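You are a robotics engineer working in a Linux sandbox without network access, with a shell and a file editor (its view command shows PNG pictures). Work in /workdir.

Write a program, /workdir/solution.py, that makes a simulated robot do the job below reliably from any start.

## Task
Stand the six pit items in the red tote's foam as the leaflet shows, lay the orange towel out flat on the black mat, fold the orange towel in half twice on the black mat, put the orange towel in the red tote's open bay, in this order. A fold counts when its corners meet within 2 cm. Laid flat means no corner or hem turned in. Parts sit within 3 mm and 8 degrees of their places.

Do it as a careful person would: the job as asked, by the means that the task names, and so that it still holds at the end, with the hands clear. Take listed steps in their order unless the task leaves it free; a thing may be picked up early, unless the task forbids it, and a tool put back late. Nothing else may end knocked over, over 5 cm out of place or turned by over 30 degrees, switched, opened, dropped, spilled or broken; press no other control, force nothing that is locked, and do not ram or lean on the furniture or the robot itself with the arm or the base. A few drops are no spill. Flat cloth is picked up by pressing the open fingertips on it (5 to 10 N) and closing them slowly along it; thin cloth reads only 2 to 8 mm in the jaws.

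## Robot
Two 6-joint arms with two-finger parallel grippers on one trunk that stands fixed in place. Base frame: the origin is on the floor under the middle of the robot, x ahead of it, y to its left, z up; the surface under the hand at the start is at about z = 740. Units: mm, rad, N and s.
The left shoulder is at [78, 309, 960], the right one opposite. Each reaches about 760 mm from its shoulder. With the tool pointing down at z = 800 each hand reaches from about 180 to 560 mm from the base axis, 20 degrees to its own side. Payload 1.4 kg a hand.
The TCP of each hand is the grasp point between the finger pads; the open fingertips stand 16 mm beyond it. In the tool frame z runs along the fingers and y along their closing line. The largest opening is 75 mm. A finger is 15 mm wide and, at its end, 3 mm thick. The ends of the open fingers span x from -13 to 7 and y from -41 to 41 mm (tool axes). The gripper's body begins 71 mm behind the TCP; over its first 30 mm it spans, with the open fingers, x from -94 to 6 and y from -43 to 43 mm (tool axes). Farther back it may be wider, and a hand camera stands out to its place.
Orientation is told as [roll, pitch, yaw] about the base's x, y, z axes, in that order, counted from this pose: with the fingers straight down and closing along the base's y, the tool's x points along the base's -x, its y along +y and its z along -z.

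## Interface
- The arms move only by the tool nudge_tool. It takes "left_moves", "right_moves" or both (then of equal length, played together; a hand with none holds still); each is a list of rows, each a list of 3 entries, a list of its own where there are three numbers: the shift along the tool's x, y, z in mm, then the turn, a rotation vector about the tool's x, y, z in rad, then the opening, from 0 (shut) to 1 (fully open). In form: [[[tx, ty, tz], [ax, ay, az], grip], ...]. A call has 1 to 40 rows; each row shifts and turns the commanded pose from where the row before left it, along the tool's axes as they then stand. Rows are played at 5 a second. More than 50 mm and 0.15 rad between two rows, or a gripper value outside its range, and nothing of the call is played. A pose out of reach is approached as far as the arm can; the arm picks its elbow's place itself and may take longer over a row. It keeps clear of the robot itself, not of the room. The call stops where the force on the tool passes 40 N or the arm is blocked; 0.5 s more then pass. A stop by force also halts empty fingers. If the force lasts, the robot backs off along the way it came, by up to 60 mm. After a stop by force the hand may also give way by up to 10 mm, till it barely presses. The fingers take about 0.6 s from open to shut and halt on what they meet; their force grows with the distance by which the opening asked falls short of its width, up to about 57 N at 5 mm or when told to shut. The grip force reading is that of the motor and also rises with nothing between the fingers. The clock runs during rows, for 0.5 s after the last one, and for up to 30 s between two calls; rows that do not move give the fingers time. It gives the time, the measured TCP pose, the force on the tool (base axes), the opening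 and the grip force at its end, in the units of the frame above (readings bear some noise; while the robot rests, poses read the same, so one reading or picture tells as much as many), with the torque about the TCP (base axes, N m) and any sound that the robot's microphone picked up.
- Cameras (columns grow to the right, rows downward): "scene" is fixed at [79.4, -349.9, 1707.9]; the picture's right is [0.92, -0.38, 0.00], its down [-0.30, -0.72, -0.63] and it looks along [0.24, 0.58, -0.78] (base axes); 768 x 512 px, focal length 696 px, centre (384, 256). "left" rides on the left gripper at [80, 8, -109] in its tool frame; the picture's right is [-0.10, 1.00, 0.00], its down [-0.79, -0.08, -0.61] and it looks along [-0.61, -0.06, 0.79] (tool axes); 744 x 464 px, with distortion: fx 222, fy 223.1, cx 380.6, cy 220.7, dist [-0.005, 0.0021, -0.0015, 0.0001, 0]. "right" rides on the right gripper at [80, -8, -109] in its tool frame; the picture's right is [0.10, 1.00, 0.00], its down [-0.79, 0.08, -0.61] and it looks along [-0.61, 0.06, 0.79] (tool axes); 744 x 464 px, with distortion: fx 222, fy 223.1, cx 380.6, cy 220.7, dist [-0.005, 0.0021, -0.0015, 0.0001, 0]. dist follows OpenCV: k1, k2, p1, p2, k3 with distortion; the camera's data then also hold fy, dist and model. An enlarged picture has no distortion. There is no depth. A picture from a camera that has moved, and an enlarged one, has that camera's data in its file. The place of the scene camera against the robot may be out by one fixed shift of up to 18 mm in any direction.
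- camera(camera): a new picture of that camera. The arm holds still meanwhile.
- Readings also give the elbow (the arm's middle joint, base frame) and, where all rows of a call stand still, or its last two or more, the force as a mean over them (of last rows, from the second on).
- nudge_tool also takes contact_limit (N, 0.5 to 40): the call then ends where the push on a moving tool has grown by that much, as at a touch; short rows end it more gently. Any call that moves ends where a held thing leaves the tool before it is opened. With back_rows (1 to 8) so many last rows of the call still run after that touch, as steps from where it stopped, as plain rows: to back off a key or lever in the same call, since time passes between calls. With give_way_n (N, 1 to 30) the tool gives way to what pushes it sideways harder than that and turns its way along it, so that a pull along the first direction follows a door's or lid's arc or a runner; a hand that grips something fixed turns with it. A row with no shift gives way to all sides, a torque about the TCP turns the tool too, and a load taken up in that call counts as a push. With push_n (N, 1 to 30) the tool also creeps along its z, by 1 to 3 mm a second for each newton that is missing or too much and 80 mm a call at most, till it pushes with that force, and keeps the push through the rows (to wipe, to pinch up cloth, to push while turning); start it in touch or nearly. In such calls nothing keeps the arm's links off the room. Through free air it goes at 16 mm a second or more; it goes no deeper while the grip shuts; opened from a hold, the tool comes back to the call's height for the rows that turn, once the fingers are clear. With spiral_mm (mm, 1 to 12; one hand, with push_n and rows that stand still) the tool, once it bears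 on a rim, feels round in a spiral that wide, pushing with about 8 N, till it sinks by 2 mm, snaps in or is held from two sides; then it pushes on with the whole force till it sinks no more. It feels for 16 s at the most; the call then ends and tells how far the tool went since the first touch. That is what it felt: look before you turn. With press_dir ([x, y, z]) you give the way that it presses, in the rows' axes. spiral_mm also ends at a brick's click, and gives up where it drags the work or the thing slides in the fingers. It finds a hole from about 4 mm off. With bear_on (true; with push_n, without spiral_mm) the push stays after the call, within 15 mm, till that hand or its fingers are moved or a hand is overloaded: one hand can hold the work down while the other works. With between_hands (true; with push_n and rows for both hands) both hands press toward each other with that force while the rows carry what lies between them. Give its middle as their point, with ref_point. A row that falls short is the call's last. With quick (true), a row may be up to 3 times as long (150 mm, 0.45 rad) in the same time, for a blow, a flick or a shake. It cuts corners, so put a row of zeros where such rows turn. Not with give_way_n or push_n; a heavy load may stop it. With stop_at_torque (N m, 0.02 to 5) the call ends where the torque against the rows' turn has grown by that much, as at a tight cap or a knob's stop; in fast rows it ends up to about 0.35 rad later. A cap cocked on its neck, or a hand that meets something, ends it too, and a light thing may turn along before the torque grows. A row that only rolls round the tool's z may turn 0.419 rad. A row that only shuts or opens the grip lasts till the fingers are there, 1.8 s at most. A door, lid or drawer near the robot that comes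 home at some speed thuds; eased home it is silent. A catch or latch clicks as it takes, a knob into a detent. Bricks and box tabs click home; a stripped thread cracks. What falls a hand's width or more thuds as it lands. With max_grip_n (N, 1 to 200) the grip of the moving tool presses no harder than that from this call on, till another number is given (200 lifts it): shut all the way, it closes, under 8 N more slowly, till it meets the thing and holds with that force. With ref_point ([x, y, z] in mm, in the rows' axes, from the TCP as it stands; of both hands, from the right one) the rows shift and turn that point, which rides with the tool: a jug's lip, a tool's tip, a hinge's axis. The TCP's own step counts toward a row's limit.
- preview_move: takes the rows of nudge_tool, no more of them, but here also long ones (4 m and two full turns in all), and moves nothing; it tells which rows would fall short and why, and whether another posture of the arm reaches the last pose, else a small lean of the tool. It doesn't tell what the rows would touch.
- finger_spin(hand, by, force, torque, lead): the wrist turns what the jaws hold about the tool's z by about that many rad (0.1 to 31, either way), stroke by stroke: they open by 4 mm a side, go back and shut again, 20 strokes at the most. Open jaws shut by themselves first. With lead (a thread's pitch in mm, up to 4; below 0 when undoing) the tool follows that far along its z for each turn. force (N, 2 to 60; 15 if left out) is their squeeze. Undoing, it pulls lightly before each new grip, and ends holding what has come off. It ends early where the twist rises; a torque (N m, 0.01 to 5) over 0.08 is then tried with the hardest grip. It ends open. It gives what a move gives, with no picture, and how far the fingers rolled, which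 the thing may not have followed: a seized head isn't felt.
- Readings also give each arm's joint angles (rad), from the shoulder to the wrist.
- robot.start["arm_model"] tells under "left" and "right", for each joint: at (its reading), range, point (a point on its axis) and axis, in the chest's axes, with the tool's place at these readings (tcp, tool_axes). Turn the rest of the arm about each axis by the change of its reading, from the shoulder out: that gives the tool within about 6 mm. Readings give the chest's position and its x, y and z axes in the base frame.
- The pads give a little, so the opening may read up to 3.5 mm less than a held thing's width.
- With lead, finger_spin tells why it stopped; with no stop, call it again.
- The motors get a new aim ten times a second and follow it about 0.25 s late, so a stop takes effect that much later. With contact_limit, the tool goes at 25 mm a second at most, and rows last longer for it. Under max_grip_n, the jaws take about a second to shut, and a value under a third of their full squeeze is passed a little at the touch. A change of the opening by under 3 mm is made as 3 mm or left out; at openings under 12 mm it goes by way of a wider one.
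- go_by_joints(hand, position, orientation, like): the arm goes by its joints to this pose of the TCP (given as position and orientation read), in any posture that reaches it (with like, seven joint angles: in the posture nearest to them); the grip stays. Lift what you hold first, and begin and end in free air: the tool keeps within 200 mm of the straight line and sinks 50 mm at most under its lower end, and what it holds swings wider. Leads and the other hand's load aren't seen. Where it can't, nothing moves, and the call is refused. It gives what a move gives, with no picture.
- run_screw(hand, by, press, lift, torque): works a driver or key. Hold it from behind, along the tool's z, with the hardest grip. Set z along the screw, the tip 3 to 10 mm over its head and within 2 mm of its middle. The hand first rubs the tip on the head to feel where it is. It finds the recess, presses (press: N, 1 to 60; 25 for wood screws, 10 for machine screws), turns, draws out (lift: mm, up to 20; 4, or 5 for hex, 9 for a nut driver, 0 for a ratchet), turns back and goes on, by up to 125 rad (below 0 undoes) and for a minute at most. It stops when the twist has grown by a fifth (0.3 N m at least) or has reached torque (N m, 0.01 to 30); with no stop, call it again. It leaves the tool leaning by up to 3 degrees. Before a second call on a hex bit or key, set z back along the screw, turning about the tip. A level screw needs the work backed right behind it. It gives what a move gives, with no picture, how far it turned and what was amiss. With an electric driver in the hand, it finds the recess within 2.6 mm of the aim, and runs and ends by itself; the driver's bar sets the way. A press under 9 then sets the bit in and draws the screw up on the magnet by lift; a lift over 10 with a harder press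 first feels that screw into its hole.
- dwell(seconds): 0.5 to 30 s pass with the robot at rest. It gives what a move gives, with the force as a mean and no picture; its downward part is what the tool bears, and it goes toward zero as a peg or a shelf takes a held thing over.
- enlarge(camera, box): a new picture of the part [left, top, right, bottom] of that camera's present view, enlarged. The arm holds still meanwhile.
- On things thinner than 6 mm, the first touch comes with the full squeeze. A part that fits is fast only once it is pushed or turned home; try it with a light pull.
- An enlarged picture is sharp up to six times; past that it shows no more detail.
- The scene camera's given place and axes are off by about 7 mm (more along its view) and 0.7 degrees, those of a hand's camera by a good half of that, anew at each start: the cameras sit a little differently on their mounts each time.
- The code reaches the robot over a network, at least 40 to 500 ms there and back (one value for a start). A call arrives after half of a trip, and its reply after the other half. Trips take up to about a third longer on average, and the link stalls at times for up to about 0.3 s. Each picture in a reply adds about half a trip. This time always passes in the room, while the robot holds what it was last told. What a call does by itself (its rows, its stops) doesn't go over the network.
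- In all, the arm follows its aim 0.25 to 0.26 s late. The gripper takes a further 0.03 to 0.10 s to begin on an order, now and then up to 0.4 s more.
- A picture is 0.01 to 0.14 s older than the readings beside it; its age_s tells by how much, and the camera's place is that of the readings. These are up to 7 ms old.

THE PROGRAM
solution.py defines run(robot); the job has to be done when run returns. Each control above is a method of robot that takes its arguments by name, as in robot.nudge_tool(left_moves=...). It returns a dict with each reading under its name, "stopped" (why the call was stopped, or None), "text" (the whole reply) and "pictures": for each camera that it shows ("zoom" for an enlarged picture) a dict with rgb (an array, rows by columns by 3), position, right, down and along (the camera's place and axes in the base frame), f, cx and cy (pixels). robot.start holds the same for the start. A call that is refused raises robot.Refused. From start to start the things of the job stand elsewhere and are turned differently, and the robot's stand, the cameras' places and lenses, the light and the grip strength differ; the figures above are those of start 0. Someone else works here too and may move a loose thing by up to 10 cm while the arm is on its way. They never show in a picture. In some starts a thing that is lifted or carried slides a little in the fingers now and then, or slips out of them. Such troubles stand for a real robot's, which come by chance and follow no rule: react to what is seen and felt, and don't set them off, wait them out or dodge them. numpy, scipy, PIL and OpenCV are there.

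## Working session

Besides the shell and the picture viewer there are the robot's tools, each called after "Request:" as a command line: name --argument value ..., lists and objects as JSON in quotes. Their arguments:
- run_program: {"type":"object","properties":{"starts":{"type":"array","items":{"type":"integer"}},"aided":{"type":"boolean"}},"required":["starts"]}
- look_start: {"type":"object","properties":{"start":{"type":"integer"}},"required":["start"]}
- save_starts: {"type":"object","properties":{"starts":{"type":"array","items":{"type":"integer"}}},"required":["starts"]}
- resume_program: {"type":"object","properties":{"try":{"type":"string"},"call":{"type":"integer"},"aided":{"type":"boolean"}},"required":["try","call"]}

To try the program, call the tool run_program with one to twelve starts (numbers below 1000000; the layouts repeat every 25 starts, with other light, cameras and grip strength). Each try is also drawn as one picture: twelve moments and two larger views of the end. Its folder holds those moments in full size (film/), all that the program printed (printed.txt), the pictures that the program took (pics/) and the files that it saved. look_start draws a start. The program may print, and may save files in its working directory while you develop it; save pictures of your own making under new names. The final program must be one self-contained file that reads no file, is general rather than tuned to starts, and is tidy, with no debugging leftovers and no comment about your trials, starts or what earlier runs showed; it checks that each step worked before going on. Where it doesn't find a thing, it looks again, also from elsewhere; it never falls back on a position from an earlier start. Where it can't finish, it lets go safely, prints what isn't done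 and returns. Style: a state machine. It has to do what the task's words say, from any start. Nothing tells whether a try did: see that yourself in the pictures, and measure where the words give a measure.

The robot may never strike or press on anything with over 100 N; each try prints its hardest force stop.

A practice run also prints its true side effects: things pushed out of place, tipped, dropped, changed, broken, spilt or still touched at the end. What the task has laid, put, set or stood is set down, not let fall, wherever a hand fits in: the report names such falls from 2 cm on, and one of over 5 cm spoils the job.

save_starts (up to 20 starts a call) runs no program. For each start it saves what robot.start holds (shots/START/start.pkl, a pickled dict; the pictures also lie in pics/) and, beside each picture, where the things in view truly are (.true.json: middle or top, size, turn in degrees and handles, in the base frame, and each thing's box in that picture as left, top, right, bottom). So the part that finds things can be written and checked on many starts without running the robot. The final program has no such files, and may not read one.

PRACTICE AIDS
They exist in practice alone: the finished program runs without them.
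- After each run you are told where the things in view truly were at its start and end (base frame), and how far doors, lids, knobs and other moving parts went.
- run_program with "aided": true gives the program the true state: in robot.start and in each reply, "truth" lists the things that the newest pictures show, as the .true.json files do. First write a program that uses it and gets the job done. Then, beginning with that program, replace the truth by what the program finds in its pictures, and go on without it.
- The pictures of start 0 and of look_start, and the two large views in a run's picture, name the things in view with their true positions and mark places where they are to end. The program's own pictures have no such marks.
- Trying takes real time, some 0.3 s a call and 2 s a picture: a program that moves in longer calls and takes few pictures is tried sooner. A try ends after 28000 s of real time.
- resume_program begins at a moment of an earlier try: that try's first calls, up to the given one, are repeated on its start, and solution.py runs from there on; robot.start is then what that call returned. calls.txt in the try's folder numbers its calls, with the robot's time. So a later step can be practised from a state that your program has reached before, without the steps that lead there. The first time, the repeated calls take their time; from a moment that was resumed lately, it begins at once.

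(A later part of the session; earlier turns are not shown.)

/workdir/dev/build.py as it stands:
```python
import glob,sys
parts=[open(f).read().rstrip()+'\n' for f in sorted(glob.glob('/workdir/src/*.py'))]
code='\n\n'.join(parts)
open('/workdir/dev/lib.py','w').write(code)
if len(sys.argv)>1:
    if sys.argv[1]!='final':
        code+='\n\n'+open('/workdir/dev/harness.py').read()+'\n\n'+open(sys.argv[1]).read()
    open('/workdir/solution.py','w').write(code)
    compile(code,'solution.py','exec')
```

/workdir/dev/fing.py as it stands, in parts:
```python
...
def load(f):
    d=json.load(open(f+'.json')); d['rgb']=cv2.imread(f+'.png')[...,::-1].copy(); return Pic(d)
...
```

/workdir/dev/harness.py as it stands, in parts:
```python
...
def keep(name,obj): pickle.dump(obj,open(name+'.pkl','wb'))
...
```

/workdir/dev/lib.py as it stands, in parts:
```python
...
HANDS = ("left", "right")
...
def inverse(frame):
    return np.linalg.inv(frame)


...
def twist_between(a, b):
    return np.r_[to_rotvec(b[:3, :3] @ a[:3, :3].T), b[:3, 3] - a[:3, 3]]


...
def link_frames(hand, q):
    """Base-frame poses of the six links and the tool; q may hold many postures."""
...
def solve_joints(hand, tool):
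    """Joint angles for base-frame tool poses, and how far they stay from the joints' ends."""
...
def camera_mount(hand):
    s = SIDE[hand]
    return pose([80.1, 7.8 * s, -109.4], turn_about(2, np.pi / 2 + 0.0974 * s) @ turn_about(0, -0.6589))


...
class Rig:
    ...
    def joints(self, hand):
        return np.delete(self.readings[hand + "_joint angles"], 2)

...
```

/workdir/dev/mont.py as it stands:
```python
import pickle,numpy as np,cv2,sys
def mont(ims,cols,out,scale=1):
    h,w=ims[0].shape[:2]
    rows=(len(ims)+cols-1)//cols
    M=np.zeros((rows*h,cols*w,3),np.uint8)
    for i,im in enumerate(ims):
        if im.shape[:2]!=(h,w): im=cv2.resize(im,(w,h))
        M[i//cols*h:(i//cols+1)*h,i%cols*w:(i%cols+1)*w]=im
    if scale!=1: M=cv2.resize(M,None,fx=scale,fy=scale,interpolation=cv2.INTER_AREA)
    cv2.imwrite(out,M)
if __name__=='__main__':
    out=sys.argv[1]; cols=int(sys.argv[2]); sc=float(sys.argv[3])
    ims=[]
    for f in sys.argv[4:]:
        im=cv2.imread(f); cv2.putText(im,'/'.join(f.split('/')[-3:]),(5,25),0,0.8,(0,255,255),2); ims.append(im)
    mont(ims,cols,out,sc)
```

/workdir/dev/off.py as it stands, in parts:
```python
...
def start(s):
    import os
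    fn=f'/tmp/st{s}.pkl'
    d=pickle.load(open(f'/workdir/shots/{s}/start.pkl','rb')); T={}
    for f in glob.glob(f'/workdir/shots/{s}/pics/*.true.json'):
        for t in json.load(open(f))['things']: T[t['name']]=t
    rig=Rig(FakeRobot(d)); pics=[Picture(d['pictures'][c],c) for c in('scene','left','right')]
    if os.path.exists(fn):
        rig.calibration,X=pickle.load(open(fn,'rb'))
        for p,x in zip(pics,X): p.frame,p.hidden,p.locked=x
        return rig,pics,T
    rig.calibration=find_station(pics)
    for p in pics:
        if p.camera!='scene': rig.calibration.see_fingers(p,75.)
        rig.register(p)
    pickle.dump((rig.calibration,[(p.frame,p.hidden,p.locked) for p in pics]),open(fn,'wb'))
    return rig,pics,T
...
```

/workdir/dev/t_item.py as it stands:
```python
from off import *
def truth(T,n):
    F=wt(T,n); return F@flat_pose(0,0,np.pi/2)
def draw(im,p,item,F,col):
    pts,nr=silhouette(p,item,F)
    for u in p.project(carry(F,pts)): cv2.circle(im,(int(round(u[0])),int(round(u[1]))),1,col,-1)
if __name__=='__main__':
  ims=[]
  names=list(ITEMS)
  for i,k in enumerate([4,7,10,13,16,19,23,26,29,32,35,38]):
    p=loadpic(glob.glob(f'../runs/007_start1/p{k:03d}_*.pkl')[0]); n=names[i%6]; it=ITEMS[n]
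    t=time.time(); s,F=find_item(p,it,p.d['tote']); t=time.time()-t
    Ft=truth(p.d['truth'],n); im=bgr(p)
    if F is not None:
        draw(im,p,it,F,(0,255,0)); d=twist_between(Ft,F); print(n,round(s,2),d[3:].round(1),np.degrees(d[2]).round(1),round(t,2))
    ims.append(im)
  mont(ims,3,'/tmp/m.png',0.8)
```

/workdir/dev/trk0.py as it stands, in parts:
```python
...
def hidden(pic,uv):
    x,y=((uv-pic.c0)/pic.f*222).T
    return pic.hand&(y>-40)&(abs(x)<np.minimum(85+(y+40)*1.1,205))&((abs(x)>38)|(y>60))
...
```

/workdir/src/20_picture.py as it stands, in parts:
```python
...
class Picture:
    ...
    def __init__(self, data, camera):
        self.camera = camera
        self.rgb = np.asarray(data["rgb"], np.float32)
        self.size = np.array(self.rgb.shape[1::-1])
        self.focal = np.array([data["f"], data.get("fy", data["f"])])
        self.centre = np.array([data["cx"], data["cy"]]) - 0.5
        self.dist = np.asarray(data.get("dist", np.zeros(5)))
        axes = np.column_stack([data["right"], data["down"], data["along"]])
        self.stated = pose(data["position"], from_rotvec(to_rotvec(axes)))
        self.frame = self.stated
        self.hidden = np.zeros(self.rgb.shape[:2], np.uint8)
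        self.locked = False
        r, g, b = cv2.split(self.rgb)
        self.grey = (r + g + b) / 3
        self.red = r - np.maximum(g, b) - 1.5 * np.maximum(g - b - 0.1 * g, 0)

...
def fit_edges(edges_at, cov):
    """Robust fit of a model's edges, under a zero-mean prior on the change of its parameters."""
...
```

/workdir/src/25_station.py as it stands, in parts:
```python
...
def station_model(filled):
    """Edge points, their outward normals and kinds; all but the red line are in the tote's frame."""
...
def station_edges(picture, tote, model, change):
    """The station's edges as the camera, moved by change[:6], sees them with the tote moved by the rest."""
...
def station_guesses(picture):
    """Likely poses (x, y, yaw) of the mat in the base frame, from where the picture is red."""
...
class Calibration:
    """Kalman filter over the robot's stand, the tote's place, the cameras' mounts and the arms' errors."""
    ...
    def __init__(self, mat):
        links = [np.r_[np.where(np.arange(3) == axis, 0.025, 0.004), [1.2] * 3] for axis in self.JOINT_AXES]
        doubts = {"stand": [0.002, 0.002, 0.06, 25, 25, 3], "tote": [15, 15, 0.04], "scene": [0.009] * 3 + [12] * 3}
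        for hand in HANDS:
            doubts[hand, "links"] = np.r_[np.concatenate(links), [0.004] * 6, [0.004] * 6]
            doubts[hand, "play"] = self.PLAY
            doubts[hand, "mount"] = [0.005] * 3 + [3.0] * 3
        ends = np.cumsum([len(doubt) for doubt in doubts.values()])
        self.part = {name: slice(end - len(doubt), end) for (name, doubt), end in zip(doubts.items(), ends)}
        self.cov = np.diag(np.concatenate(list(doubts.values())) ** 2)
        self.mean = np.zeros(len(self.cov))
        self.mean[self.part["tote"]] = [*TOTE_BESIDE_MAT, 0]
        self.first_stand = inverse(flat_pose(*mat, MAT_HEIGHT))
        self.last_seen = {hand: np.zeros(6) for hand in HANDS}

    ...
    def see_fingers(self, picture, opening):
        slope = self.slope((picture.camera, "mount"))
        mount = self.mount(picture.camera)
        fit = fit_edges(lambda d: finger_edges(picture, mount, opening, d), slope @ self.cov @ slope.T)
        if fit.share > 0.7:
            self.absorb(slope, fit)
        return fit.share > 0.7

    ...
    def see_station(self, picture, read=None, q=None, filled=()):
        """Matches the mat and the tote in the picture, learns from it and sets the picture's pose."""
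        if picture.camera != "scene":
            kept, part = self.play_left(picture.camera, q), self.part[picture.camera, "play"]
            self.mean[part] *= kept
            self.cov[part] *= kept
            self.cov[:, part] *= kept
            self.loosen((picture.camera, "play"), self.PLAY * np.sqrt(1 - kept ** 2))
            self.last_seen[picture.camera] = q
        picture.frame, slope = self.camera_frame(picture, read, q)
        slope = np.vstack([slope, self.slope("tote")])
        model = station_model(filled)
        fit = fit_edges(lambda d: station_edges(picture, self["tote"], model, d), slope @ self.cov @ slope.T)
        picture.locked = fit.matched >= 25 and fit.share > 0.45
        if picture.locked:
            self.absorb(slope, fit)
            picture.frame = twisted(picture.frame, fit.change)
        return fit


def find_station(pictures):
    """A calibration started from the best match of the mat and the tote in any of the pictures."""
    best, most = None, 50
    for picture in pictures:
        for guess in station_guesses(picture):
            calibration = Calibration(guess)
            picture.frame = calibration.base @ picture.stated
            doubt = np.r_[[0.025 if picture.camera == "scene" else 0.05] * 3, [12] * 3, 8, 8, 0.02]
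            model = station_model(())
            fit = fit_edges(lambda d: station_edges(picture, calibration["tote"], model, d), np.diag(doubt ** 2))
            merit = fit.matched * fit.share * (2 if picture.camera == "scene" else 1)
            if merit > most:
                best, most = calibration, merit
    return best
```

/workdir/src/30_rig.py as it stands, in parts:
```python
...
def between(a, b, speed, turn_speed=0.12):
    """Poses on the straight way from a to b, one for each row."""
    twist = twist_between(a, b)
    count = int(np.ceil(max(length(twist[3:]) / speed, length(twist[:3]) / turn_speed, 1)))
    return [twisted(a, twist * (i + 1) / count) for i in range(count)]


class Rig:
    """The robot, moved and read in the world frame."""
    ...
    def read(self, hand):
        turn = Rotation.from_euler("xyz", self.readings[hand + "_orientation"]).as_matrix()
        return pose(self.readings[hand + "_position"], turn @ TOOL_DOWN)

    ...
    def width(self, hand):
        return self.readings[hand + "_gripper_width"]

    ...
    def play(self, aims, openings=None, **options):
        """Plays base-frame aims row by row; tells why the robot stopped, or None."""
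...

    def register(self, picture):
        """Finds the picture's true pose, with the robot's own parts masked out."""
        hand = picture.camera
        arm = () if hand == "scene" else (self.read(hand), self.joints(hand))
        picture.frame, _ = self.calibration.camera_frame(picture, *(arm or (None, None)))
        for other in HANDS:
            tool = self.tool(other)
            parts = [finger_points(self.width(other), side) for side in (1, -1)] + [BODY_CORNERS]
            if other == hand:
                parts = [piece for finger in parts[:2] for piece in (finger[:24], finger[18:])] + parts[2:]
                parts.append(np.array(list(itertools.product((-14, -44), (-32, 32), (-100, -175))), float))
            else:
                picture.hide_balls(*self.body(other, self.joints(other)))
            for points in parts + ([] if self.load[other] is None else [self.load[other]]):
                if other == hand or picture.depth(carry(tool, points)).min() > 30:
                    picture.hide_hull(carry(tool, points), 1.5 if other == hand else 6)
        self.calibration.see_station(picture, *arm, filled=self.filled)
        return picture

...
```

View /tmp/m.png

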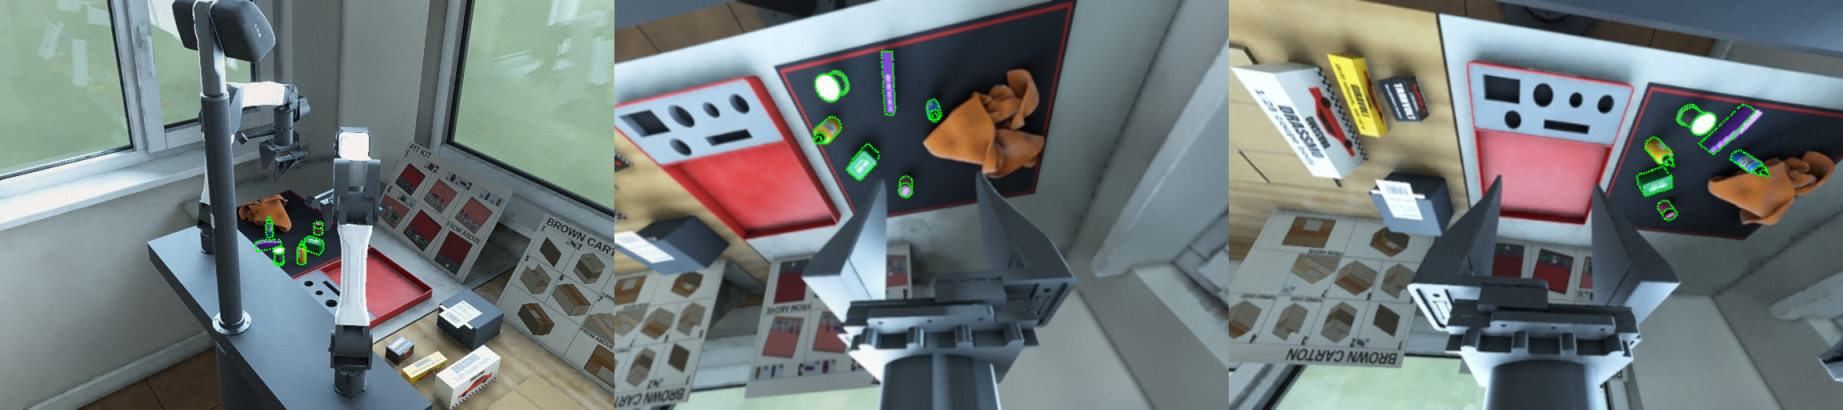

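```bash
cd /workdir/dev; cat > /tmp/a.py <<'EOF'
import sys; sys.path.insert(0,'/workdir/dev')
from t_item import *
rig,pics,T=start(1)
for n,t in T.items(): print(t)
print([ (s,start(s)[0].calibration['tote'].round(2).tolist()) for s in range(32)])
EOF
python3 /tmp/a.py
```

```text
{'name': 'yellow oil bottle', 'centre': [413.0, 93.0, 781.0], 'size': [26.0, 26.0, 78.0], 'yaw': 48.0, 'tilt': 0, 'foot_top_z': [742.0, 820.0], 'box': [299, 168, 323, 201]}
{'name': 'blue cleaner bottle', 'centre': [525.0, 49.0, 778.0], 'size': [21.0, 21.0, 72.0], 'yaw': -31.0, 'tilt': 0, 'foot_top_z': [742.0, 814.0]}
{'name': 'clear wheel tube', 'centre': [455.0, 0.0, 766.0], 'size': [32.0, 32.0, 48.0], 'yaw': -134.0, 'tilt': 0, 'foot_top_z': [742.0, 790.0], 'box': [254, 194, 283, 224]}
{'name': 'green battery tin', 'centre': [492.0, 180.0, 759.0], 'size': [56.0, 32.0, 34.0], 'yaw': -11.0, 'tilt': 0, 'foot_top_z': [742.0, 776.0], 'box': [362, 201, 381, 229]}
{'name': 'purple step gauge', 'centre': [408.0, 18.0, 756.0], 'size': [80.0, 14.0, 29.0], 'yaw': -91.0, 'tilt': 0, 'foot_top_z': [742.0, 771.0], 'box': [241, 172, 295, 192]}
{'name': 'pink grease pot', 'centre': [289.0, 36.0, 759.0], 'size': [28.0, 28.0, 35.0], 'yaw': -20.0, 'tilt': 0, 'foot_top_z': [742.0, 777.0], 'box': [224, 88, 259, 117]}
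{'name': 'orange towel', 'centre': [433.0, 266.0, 767.0], 'corners': [[523.0, 288.0, 775.0], [516.0, 368.0, 758.0], [351.0, 321.0, 753.0], [425.0, 148.0, 763.0]], 'top_z': 825.0, 'own_corners': [[349.0, 308.0, 745.0], [451.0, 195.0, 745.0], [368.0, 248.0, 761.0], [529.0, 362.0, 749.0]], 'lies_open': 0.22, 'box': [346, 120, 480, 225]}
{'name': 'black mat', 'top': [435.0, 160.0, 742.0], 'size': [460.0, 330.0], 'yaw': -90.0}
{'name': "red tote's open bay", 'top': [471.0, -230.0, 744.0], 'size': [246.0, 194.0], 'yaw': -90.0}
{'name': 'red tote', 'centre': [425.0, -230.0, 754.0], 'size': [260.0, 300.0, 28.0], 'yaw': -90.0, 'tilt': 0, 'foot_top_z': [740.0, 768.0], 'box': [-18, 100, 252, 268]}
[(0, [-10.23, -391.06, -0.0]), (1, [-10.15, -391.13, -0.0]), (2, [-10.21, -391.16, -0.0]), (3, [-9.9, -393.68, -0.0]), (4, [-10.23, -390.92, -0.0]), (5, [-10.15, -390.85, -0.0]), (6, [-10.12, -390.96, 0.0]), (7, [-10.37, -390.91, 0.0]), (8, [-10.16, -390.95, -0.0]), (9, [-10.12, -391.0, -0.0]), (10, [-10.17, -391.12, -0.0]), (11, [-10.06, -391.13, -0.0]), (12, [-10.14, -391.02, -0.0]), (13, [-10.37, -390.73, -0.0]), (14, [-10.06, -390.81, -0.0]), (15, [-10.29, -391.14, -0.0]), (16, [-9.93, -391.44, -0.0]), (17, [-10.2, -391.02, -0.0]), (18, [-10.44, -390.82, -0.0]), (19, [-36.06, -394.17, -0.04]), (20, [-10.21, -390.97, -0.0]), (21, [-10.13, -391.06, -0.0]), (22, [-10.04, -391.37, -0.0]), (23, [-10.3, -390.97, -0.0]), (24, [-10.09, -391.08, 0.0]), (25, [-10.06, -391.18, -0.0]), (26, [-9.93, -391.34, -0.0]), (27, [-10.2, -390.96, -0.0]), (28, [-10.13, -391.23, -0.0]), (29, [-10.4, -391.19, -0.0]), (30, [-10.29, -391.16, -0.0]), (31, [-10.23, -390.89, 0.0])]
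```

```bash
cd /workdir && python3 - <<'EOF'
s=open('src/25_station.py').read()
a=s.index('def find_station')
s=s[:a]+'''def find_mat(pictures):
    """The mat's rough pose in the base frame, from the best match of the station in any of the pictures."""
    best, most = None, 50
    for picture in pictures:
        for guess in station_guesses(picture):
            calibration = Calibration(guess)
            picture.frame = calibration.base @ picture.stated
            doubt = np.r_[[0.025 if picture.camera == "scene" else 0.05] * 3, [12] * 3, 8, 8, 0.02]
            model = station_model(())
            fit = fit_edges(lambda d: station_edges(picture, calibration["tote"], model, d), np.diag(doubt ** 2))
            merit = fit.matched * fit.share * (2 if picture.camera == "scene" else 1)
            if merit > most:
                best, most = guess, merit
    return best
'''
s=s.replace('"tote": [15, 15, 0.04]','"tote": [6, 6, 0.02]').replace('''        picture.locked = fit.matched >= 25 and fit.share > 0.45
''','''        picture.locked = fit.matched >= 25 and fit.share > 0.45
        picture.merit = fit.matched * fit.share
''')
open('src/25_station.py','w').write(s)
s=open('src/20_picture.py').read()
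s=s.replace("        self.locked = False\n","        self.locked, self.merit = False, 0.0\n")
open('src/20_picture.py','w').write(s)
s=open('src/30_rig.py').read()
s=s.replace('''    def register(self, picture):
        """Finds the picture's true pose, with the robot's own parts masked out."""
        hand = picture.camera
''','''    def calibrate(self, pictures):
        """Starts the calibration from pictures of the present moment; tells whether they show the station."""
        mat = find_mat(pictures)
        if mat is None:
            return False

        def agreement(order):
            self.calibration = Calibration(mat)
            for picture in order:
                if picture.camera != "scene":
                    self.calibration.see_fingers(picture, self.width(picture.camera))
                self.register(picture)
            return sum(picture.merit for picture in order)

        return agreement(max((pictures[i:] + pictures[:i] for i in range(len(pictures))), key=agreement)) > 60

    def register(self, picture):
        """Finds the picture's true pose, with the robot's own parts masked out."""
        hand = picture.camera
        picture.hidden[:] = 0
''')
open('src/30_rig.py','w').write(s)
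s=open('dev/off.py').read()
s=s.replace('''    rig.calibration=find_station(pics)
    for p in pics:
        if p.camera!='scene': rig.calibration.see_fingers(p,75.)
        rig.register(p)
''','''    rig.calibrate(pics)
''')
open('dev/off.py','w').write(s)
EOF
cat > dev/e2.py <<'EOF'
@harness
def run(robot):
    rig=Rig(robot)
    q0=np.array([0.1,0.55,1.2,0.95,1.5,0.2])
    rig.play({h:between(rig.aim[h],link_frames(h,q0*[0,1,1,1,1,1])[6],40) for h in HANDS})
    L=[]
    for d in np.r_[0,np.arange(0,.024,.003),np.arange(.024,-.024,-.003),np.arange(-.024,.025,.003)]:
        q=q0*[0,1,1,1,1,1]+d*np.array([1,-1,-1,1.5,1.5,1.5])
        rig.play({h:[link_frames(h,q)[6]]*2 for h in HANDS})
        L.append([q]+[solve_joints(h,rig.read(h))[0] for h in HANDS])
    keep('L',np.array(L))
EOF
python3 dev/build.py dev/e2.py; rm /tmp/st*.pkl; cd dev; (cat > /tmp/a.py <<'EOF'
import sys; sys.path.insert(0,'/workdir/dev')
from t_item import *
print(link_frames('left',np.array([0.,0.55,1.2,0.95,1.5,0.2]))[6])
for s in range(32):
    rig,p,T=start(s); print(s,rig.calibration['tote'].round(1)[:2],(inverse(rig.calibration.base)[:3,3]-T['black mat']['top']).round(),[int(x.merit) for x in p],end=' | ')
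EOF
time python3 /tmp/a.py)
```

```text
[[ -0.89205699  -0.14998237   0.42630929 533.03158677]
 [ -0.19817166   0.9776115   -0.0707372  279.51685026]
 [ -0.40615553  -0.14758404  -0.90180743 965.69258977]
 [  0.           0.           0.           1.        ]]
0 [ -10.3 -392. ] [ 2. -1. -1.] [291, 290, 79] | 1 [ -10.1 -391.2] [ 2. -2. -1.] [298, 287, 274] | 2 [ -10.2 -391.2] [ 4. -2.  1.] [250, 265, 256] | 3 [ -10.  -392.6] [ 1.  5. -2.] [186, 252, 266] | 4 [ -10.2 -391. ] [11.  1.  2.] [223, 286, 273] | 5 [ -10.2 -390.9] [-1.  1. -2.] [158, 239, 265] | 6 [ -10.2 -391. ] [ 7. -7. -2.] [200, 229, 262] | 7 [ -10.4 -390.9] [ 5.  1. -1.] [220, 236, 284] | 8 [ -10.2 -390.9] [-9. -2. -2.] [193, 265, 220] | 9 [ -10.1 -391. ] [ 3. -4.  0.] [235, 213, 222] | 10 [ -10.2 -391.1] [ 2. -0. -1.] [240, 288, 247] | 11 [ -10.1 -391.1] [11. -4.  1.] [262, 277, 255] | 12 [ -10.  -391.1] [-0.  2. -3.] [230, 195, 217] | 13 [ -10.3 -390.9] [ 3.  1. -1.] [86, 199, 243] | 14 [ -10.1 -390.8] [ 1. -0. -1.] [247, 245, 278] | 15 [ -10.3 -391.1] [-1.  3. -0.] [255, 270, 238] | 16 [  -9.9 -391.4] [13.  5.  0.] [132, 232, 220] | 17 [ -10.2 -391.1] [ 7.  7. -0.] [304, 292, 205] | 18 [ -10.4 -390.7] [-2.  5. -2.] [211, 275, 183] | 19 [ -10.2 -391.2] [ 4. -2. -0.] [61, 267, 244] | 20 [ -10.2 -390.9] [ 1. -3. -1.] [173, 80, 182] | 21 [ -10.1 -391.1] [ 1. -0. -1.] [247, 253, 253] | 22 [ -10.1 -391.3] [-1. -0. -0.] [267, 264, 207] | 23 [ -10.3 -391. ] [ 2. -4. -1.] [198, 277, 215] | 24 [ -10.1 -391.1] [7. 0. 1.] [203, 248, 265] | 25 [ -10.1 -391.2] [ 1.  1. -1.] [267, 269, 266] | 26 [  -9.9 -391.3] [ 2. -3. -1.] [285, 280, 234] | 27 [ -10.2 -391. ] [ 9. -1. -0.] [255, 267, 257] | 28 [ -10.1 -391.2] [ 1.  2. -2.] [293, 214, 295] | 29 [ -10.4 -391.8] [16.  0.  1.] [300, 289, 78] | 30 [ -10.3 -391.2] [-0.  2.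 -3.] [277, 263, 269] | 31 [ -10.2 -390.9] [ 2. -3. -1.] [176, 237, 252] | 
real	1m38.018s
user	2m45.867s
sys	0m3.221s
```

Request:
run_program --starts '[1,26,2]' --aided true

```text
start 1: the program ran to its end; ended at 44 s after 43 calls; force stops 0; side effects: none; picture: runs/008_start1/film.png
truly, at the start (base frame, mm): yellow oil bottle middle [413.0, 93.0, 781.0], turned 48.0 degrees; blue cleaner bottle middle [525.0, 49.0, 778.0], turned -31.0 degrees; clear wheel tube middle [455.0, 0.0, 766.0], turned -134.0 degrees; green battery tin middle [492.0, 180.0, 759.0], turned -11.0 degrees; purple step gauge middle [408.0, 18.0, 756.0], turned -91.0 degrees; pink grease pot middle [289.0, 36.0, 759.0], turned -20.0 degrees; orange towel middle [433.0, 266.0, 767.0], its own corners [[349.0, 308.0, 745.0], [451.0, 195.0, 745.0], [368.0, 248.0, 761.0], [529.0, 362.0, 749.0]], 22% lying open; black mat top [435.0, 160.0, 742.0], turned -90.0 degrees; red tote's open bay top [471.0, -230.0, 744.0], turned -90.0 degrees; red tote middle [425.0, -230.0, 754.0], turned -90.0 degrees
truly, at the end (base frame, mm): yellow oil bottle middle [413.0, 93.0, 781.0], turned 48.0 degrees; blue cleaner bottle middle [525.0, 49.0, 778.0], turned -31.0 degrees; clear wheel tube middle [455.0, 0.0, 766.0], turned -134.0 degrees; green battery tin middle [492.0, 180.0, 759.0], turned -11.0 degrees; purple step gauge middle [408.0, 18.0, 756.0], turned -91.0 degrees; pink grease pot middle [289.0, 36.0, 759.0], turned -20.0 degrees; orange towel middle [433.0, 266.0, 767.0], its own corners [[349.0, 308.0, 745.0], [451.0, 195.0, 745.0], [368.0, 248.0, 761.0], [529.0, 362.0, 749.0]], 22% lying open; black mat top [435.0, 160.0, 742.0], turned -90.0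 degrees; red tote's open bay top [471.0, -230.0, 744.0], turned -90.0 degrees; red tote middle [425.0, -230.0, 754.0], turned -90.0 degrees; shipping label middle [508.0, -505.0, 815.0], turned -90.0 degrees; label feeder middle [546.0, -505.0, 777.0], turned -90.0 degrees; pit kit leaflet middle [790.0, -152.0, 873.0], turned -96.0 degrees; black motor box middle [340.0, -470.0, 758.0], turned 7.0 degrees; yellow wheel box middle [348.0, -545.0, 755.0], turned -4.0 degrees; white shell box middle [395.0, -630.0, 774.0], turned 0.0 degrees
real 22 s

start 26: the program ran to its end; ended at 45 s after 43 calls; force stops 0; side effects: none; picture: runs/008_start26/film.png
truly, at the start (base frame, mm): yellow oil bottle middle [413.0, 93.0, 781.0], turned 48.0 degrees; blue cleaner bottle middle [525.0, 49.0, 778.0], turned -31.0 degrees; clear wheel tube middle [455.0, 0.0, 766.0], turned -134.0 degrees; green battery tin middle [492.0, 180.0, 759.0], turned -11.0 degrees; purple step gauge middle [408.0, 18.0, 756.0], turned -91.0 degrees; pink grease pot middle [289.0, 36.0, 759.0], turned -20.0 degrees; orange towel middle [433.0, 266.0, 767.0], its own corners [[349.0, 308.0, 745.0], [451.0, 195.0, 745.0], [368.0, 248.0, 761.0], [529.0, 362.0, 749.0]], 22% lying open; black mat top [435.0, 160.0, 742.0], turned -90.0 degrees; red tote's open bay top [471.0, -230.0, 744.0], turned -90.0 degrees; black motor box middle [340.0, -470.0, 758.0], turned 7.0 degrees; yellow wheel box middle [348.0, -545.0, 755.0], turned -4.0 degrees; shipping label middle [508.0, -505.0, 815.0], turned -90.0 degrees; red tote middle [425.0, -230.0, 754.0], turned -90.0 degrees; white shell box middle [395.0, -630.0, 774.0], turned 0.0 degrees; label feeder middle [546.0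, -505.0, 777.0], turned -90.0 degrees; brown carton left bottom flap middle [345.0, -775.0, 748.0], turned to 0.0 degrees (shut 90.0, open 0.0)
truly, at the end (base frame, mm): yellow oil bottle middle [413.0, 93.0, 781.0], turned 48.0 degrees; blue cleaner bottle middle [525.0, 49.0, 778.0], turned -31.0 degrees; clear wheel tube middle [455.0, 0.0, 766.0], turned -134.0 degrees; green battery tin middle [492.0, 180.0, 759.0], turned -11.0 degrees; purple step gauge middle [408.0, 18.0, 756.0], turned -91.0 degrees; pink grease pot middle [289.0, 36.0, 759.0], turned -20.0 degrees; orange towel middle [433.0, 266.0, 767.0], its own corners [[349.0, 308.0, 745.0], [451.0, 195.0, 745.0], [368.0, 248.0, 761.0], [529.0, 362.0, 749.0]], 22% lying open; black mat top [435.0, 160.0, 742.0], turned -90.0 degrees; red tote's open bay top [471.0, -230.0, 744.0], turned -90.0 degrees; red tote middle [425.0, -230.0, 754.0], turned -90.0 degrees; shipping label middle [508.0, -505.0, 815.0], turned -90.0 degrees; label feeder middle [546.0, -505.0, 777.0], turned -90.0 degrees; pit kit leaflet middle [790.0, -152.0, 873.0], turned -96.0 degrees; black motor box middle [340.0, -470.0, 758.0], turned 7.0 degrees; yellow wheel box middle [348.0, -545.0, 755.0], turned -4.0 degrees; white shell box middle [395.0, -630.0, 774.0], turned 0.0 degrees
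truly, parts that move: brown carton left bottom flap turns from 90 (shut) to 0 (open) degrees: 0 at the start, 0 to 0 on the way, 0 at the end
real 20 s

start 2: the program ran to its end; ended at 64 s after 43 calls; force stops 0; side effects: none; picture: runs/008_start2/film.png
truly, at the start (base frame, mm): yellow oil bottle middle [331.0, 49.0, 781.0], turned -98.0 degrees; blue cleaner bottle middle [533.0, 77.0, 778.0], turned 140.0 degrees; clear wheel tube middle [435.0, 94.0, 766.0], turned -50.0 degrees; green battery tin middle [536.0, 157.0, 759.0], turned -40.0 degrees; purple step gauge middle [372.0, 60.0, 756.0], turned -88.0 degrees; pink grease pot middle [284.0, -58.0, 759.0], turned 54.0 degrees; orange towel middle [460.0, 268.0, 768.0], its own corners [[373.0, 310.0, 745.0], [477.0, 198.0, 745.0], [396.0, 250.0, 769.0], [551.0, 367.0, 746.0]], 22% lying open; black mat top [435.0, 160.0, 742.0], turned -90.0 degrees; red tote's open bay top [471.0, -230.0, 744.0], turned -90.0 degrees; red tote middle [425.0, -230.0, 754.0], turned -90.0 degrees
truly, at the end (base frame, mm): yellow oil bottle middle [331.0, 49.0, 781.0], turned -98.0 degrees; blue cleaner bottle middle [533.0, 77.0, 778.0], turned 140.0 degrees; clear wheel tube middle [435.0, 94.0, 766.0], turned -50.0 degrees; green battery tin middle [536.0, 157.0, 759.0], turned -40.0 degrees; purple step gauge middle [372.0, 60.0, 756.0], turned -88.0 degrees; pink grease pot middle [284.0, -58.0, 759.0], turned 54.0 degrees; orange towel middle [460.0, 268.0, 768.0], its own corners [[373.0, 310.0, 745.0], [477.0, 198.0, 745.0], [396.0, 250.0, 769.0], [551.0, 367.0, 746.0]], 22% lying open; black mat top [435.0, 160.0, 742.0], turned -90.0 degrees; red tote's open bay top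 [471.0, -230.0, 744.0], turned -90.0 degrees; red tote middle [425.0, -230.0, 754.0], turned -90.0 degrees; shipping label middle [508.0, -505.0, 815.0], turned -90.0 degrees; label feeder middle [546.0, -505.0, 777.0], turned -90.0 degrees; black motor box middle [340.0, -470.0, 758.0], turned 7.0 degrees; pit kit leaflet middle [797.0, -78.0, 873.0], turned -89.0 degrees
real 26 s
```

```bash
cd /workdir/dev; cat > plot.py <<'EOF'
import numpy as np,cv2
COL=[(0,0,255),(0,160,0),(255,0,0),(0,160,200),(200,0,200),(160,160,0),(0,0,0),(120,120,120)]
def plot(curves,title='',size=(400,320),lim=None):
    im=np.full((size[1],size[0],3),255,np.uint8); A=np.vstack([np.column_stack(c) for c in curves])
    lo,hi=(A.min(0),A.max(0)) if lim is None else map(np.array,lim)
    for i,c in enumerate(curves):
        P=(np.column_stack(c)-lo)/(hi-lo+1e-9); P=np.int32(np.c_[10+P[:,0]*(size[0]-20),size[1]-10-P[:,1]*(size[1]-30)])
        cv2.polylines(im,[P],False,COL[i%8],1,cv2.LINE_AA)
    cv2.putText(im,f'{title} x{lo[0]:.1f}..{hi[0]:.1f} y{lo[1]:.1f}..{hi[1]:.1f}',(4,14),0,.45,(0,0,0),1); return im
EOF
cat > /tmp/a.py <<'EOF'
import sys; sys.path.insert(0,'/workdir/dev')
from off import *
from plot import *
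Ls=[pickle.load(open(f'/workdir/runs/008_start{s}/L.pkl','rb')) for s in(1,26,2)]
mont([plot([((L[:,0,j]-L[0,0,j])*1000,(L[:,h,j]-L[0,0,j])*1000) for L in Ls for h in(1,2)],f'j{j}') for j in range(6)],3,'/tmp/m.png')
EOF
python3 /tmp/a.py
```

```text
(no output)
```

View /tmp/m.png

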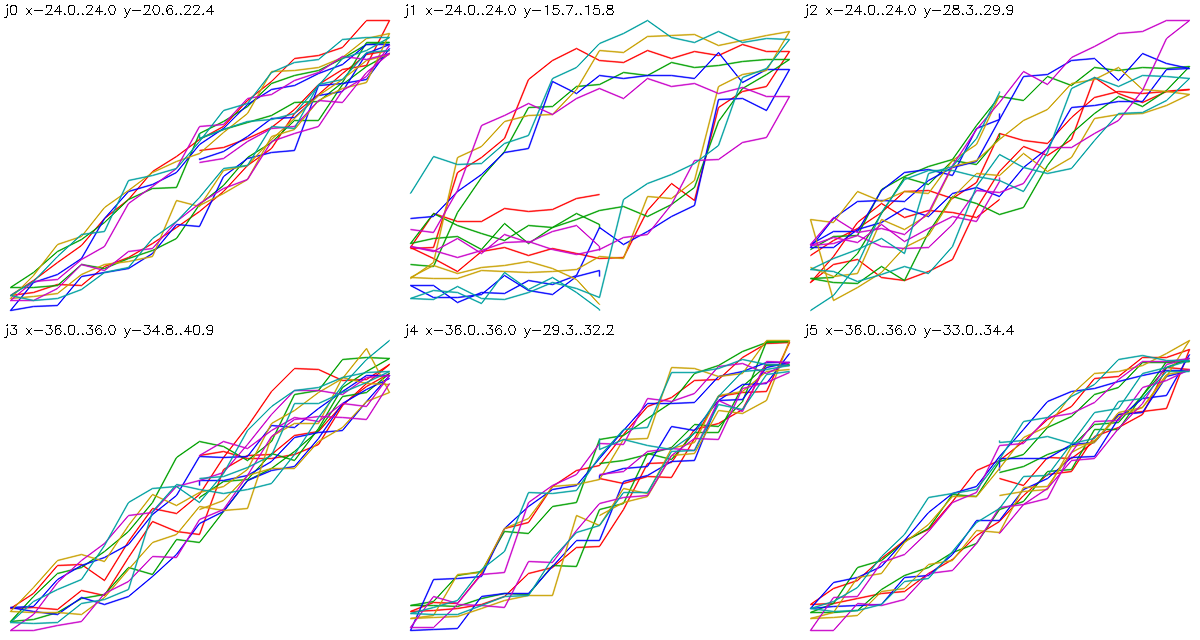

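```bash
cd /workdir/dev; cat > /tmp/a.py <<'EOF'
import sys; sys.path.insert(0,'/workdir/dev')
from off import *
A=[];B=[];C=[]
for s in range(32):
    rig,p,T=start(s)
    for h,pic in zip(HANDS,p[1:]):
        F=link_frames(h,rig.joints(h))[6]; K=pic.stated@inverse(camera_mount(h))
        A.append(twist_between(F,rig.read(h))); B.append(twist_between(F,K)); C.append(twist_between(rig.read(h),K))
for X in(A,B,C):
    X=np.array(X)*[1000,1000,1000,1,1,1]; print(X.mean(0).round(2),X.std(0).round(2))
L=pickle.load(open(f'/workdir/runs/008_start1/L.pkl','rb'))
print(np.c_[link_frames('left',L[:,0])[6][:,:3,3],link_frames('left',L[:,1])[6][:,:3,3]].round(1))
EOF
python3 /tmp/a.py
```

```text
[-0.02  0.11 -0.16 -0.01 -0.09 -0.03] [0.9  1.17 0.95 0.23 0.2  0.26]
[ 0.01  0.06 -0.02 -0.04 -0.02  0.06] [1.19 1.55 1.1  1.13 0.87 0.56]
[ 0.03 -0.05  0.13 -0.04  0.07  0.09] [1.28 1.11 1.17 1.04 0.85 0.49]
[[533.  279.5 965.7 531.8 278.5 968.3]
 [533.  279.5 965.7 531.8 278.5 968.3]
 [532.6 278.6 967.7 532.3 278.2 969.6]
 [532.2 277.8 969.6 532.5 277.5 969.9]
 [531.8 276.9 971.6 532.4 276.7 969.9]
 [531.3 276.1 973.6 532.5 276.6 970. ]
 [530.9 275.2 975.5 531.3 276.1 969.5]
 [530.4 274.4 977.5 529.7 275.2 970.1]
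 [529.9 273.5 979.4 529.8 274.9 971.4]
 [529.4 272.7 981.4 529.7 272.9 974.3]
 [529.9 273.5 979.4 529.9 272.9 974. ]
 [530.4 274.4 977.5 529.8 274.3 974.4]
 [530.9 275.2 975.5 529.8 274.3 974.4]
 [531.3 276.1 973.6 529.9 274.5 974.4]
 [531.8 276.9 971.6 530.9 275.8 974.6]
 [532.2 277.8 969.6 532.6 276.9 974.1]
 [532.6 278.6 967.7 532.3 278.  971.7]
 [533.  279.5 965.7 532.9 278.  970.3]
 [533.4 280.4 963.7 533.  279.1 969. ]
 [533.8 281.3 961.8 533.1 279.9 967.2]
 [534.2 282.1 959.8 534.4 280.9 965.5]
 [534.6 283.  957.8 534.1 282.1 963.1]
 [534.9 283.9 955.9 533.8 282.6 959.4]
 [535.3 284.8 953.9 534.2 283.  959.3]
 [535.6 285.7 951.9 535.5 284.4 958.8]
 [535.9 286.5 950.  536.3 285.3 957.2]
 [535.6 285.7 951.9 536.3 285.1 957.3]
 [535.3 284.8 953.9 536.5 284.6 957.1]
 [534.9 283.9 955.9 535.3 284.7 957.2]
 [534.6 283.  957.8 535.8 283.6 957.4]
 [534.2 282.1 959.8 534.4 283.6 958.3]
 [533.8 281.3 961.8 533.4 282.7 959. ]
 [533.4 280.4 963.7 533.9 282.  959.5]
 [533.  279.5 965.7 533.8 280.8 959.1]
 [532.6 278.6 967.7 532.  280.4 960.4]
 [532.2 277.8 969.6 531.9 280.  961.6]
 [531.8 276.9 971.6 531.4 278.8 962. ]
 [531.3 276.1 973.6 530.3 277.2 964.6]
 [530.9 275.2 975.5 530.9 276.  966.8]
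 [530.4 274.4 977.5 529.9 274.9 968.1]
 [529.9 273.5 979.4 529.3 274.7 972.1]
 [529.4 272.7 981.4 529.2 274.4 972.9]]
```

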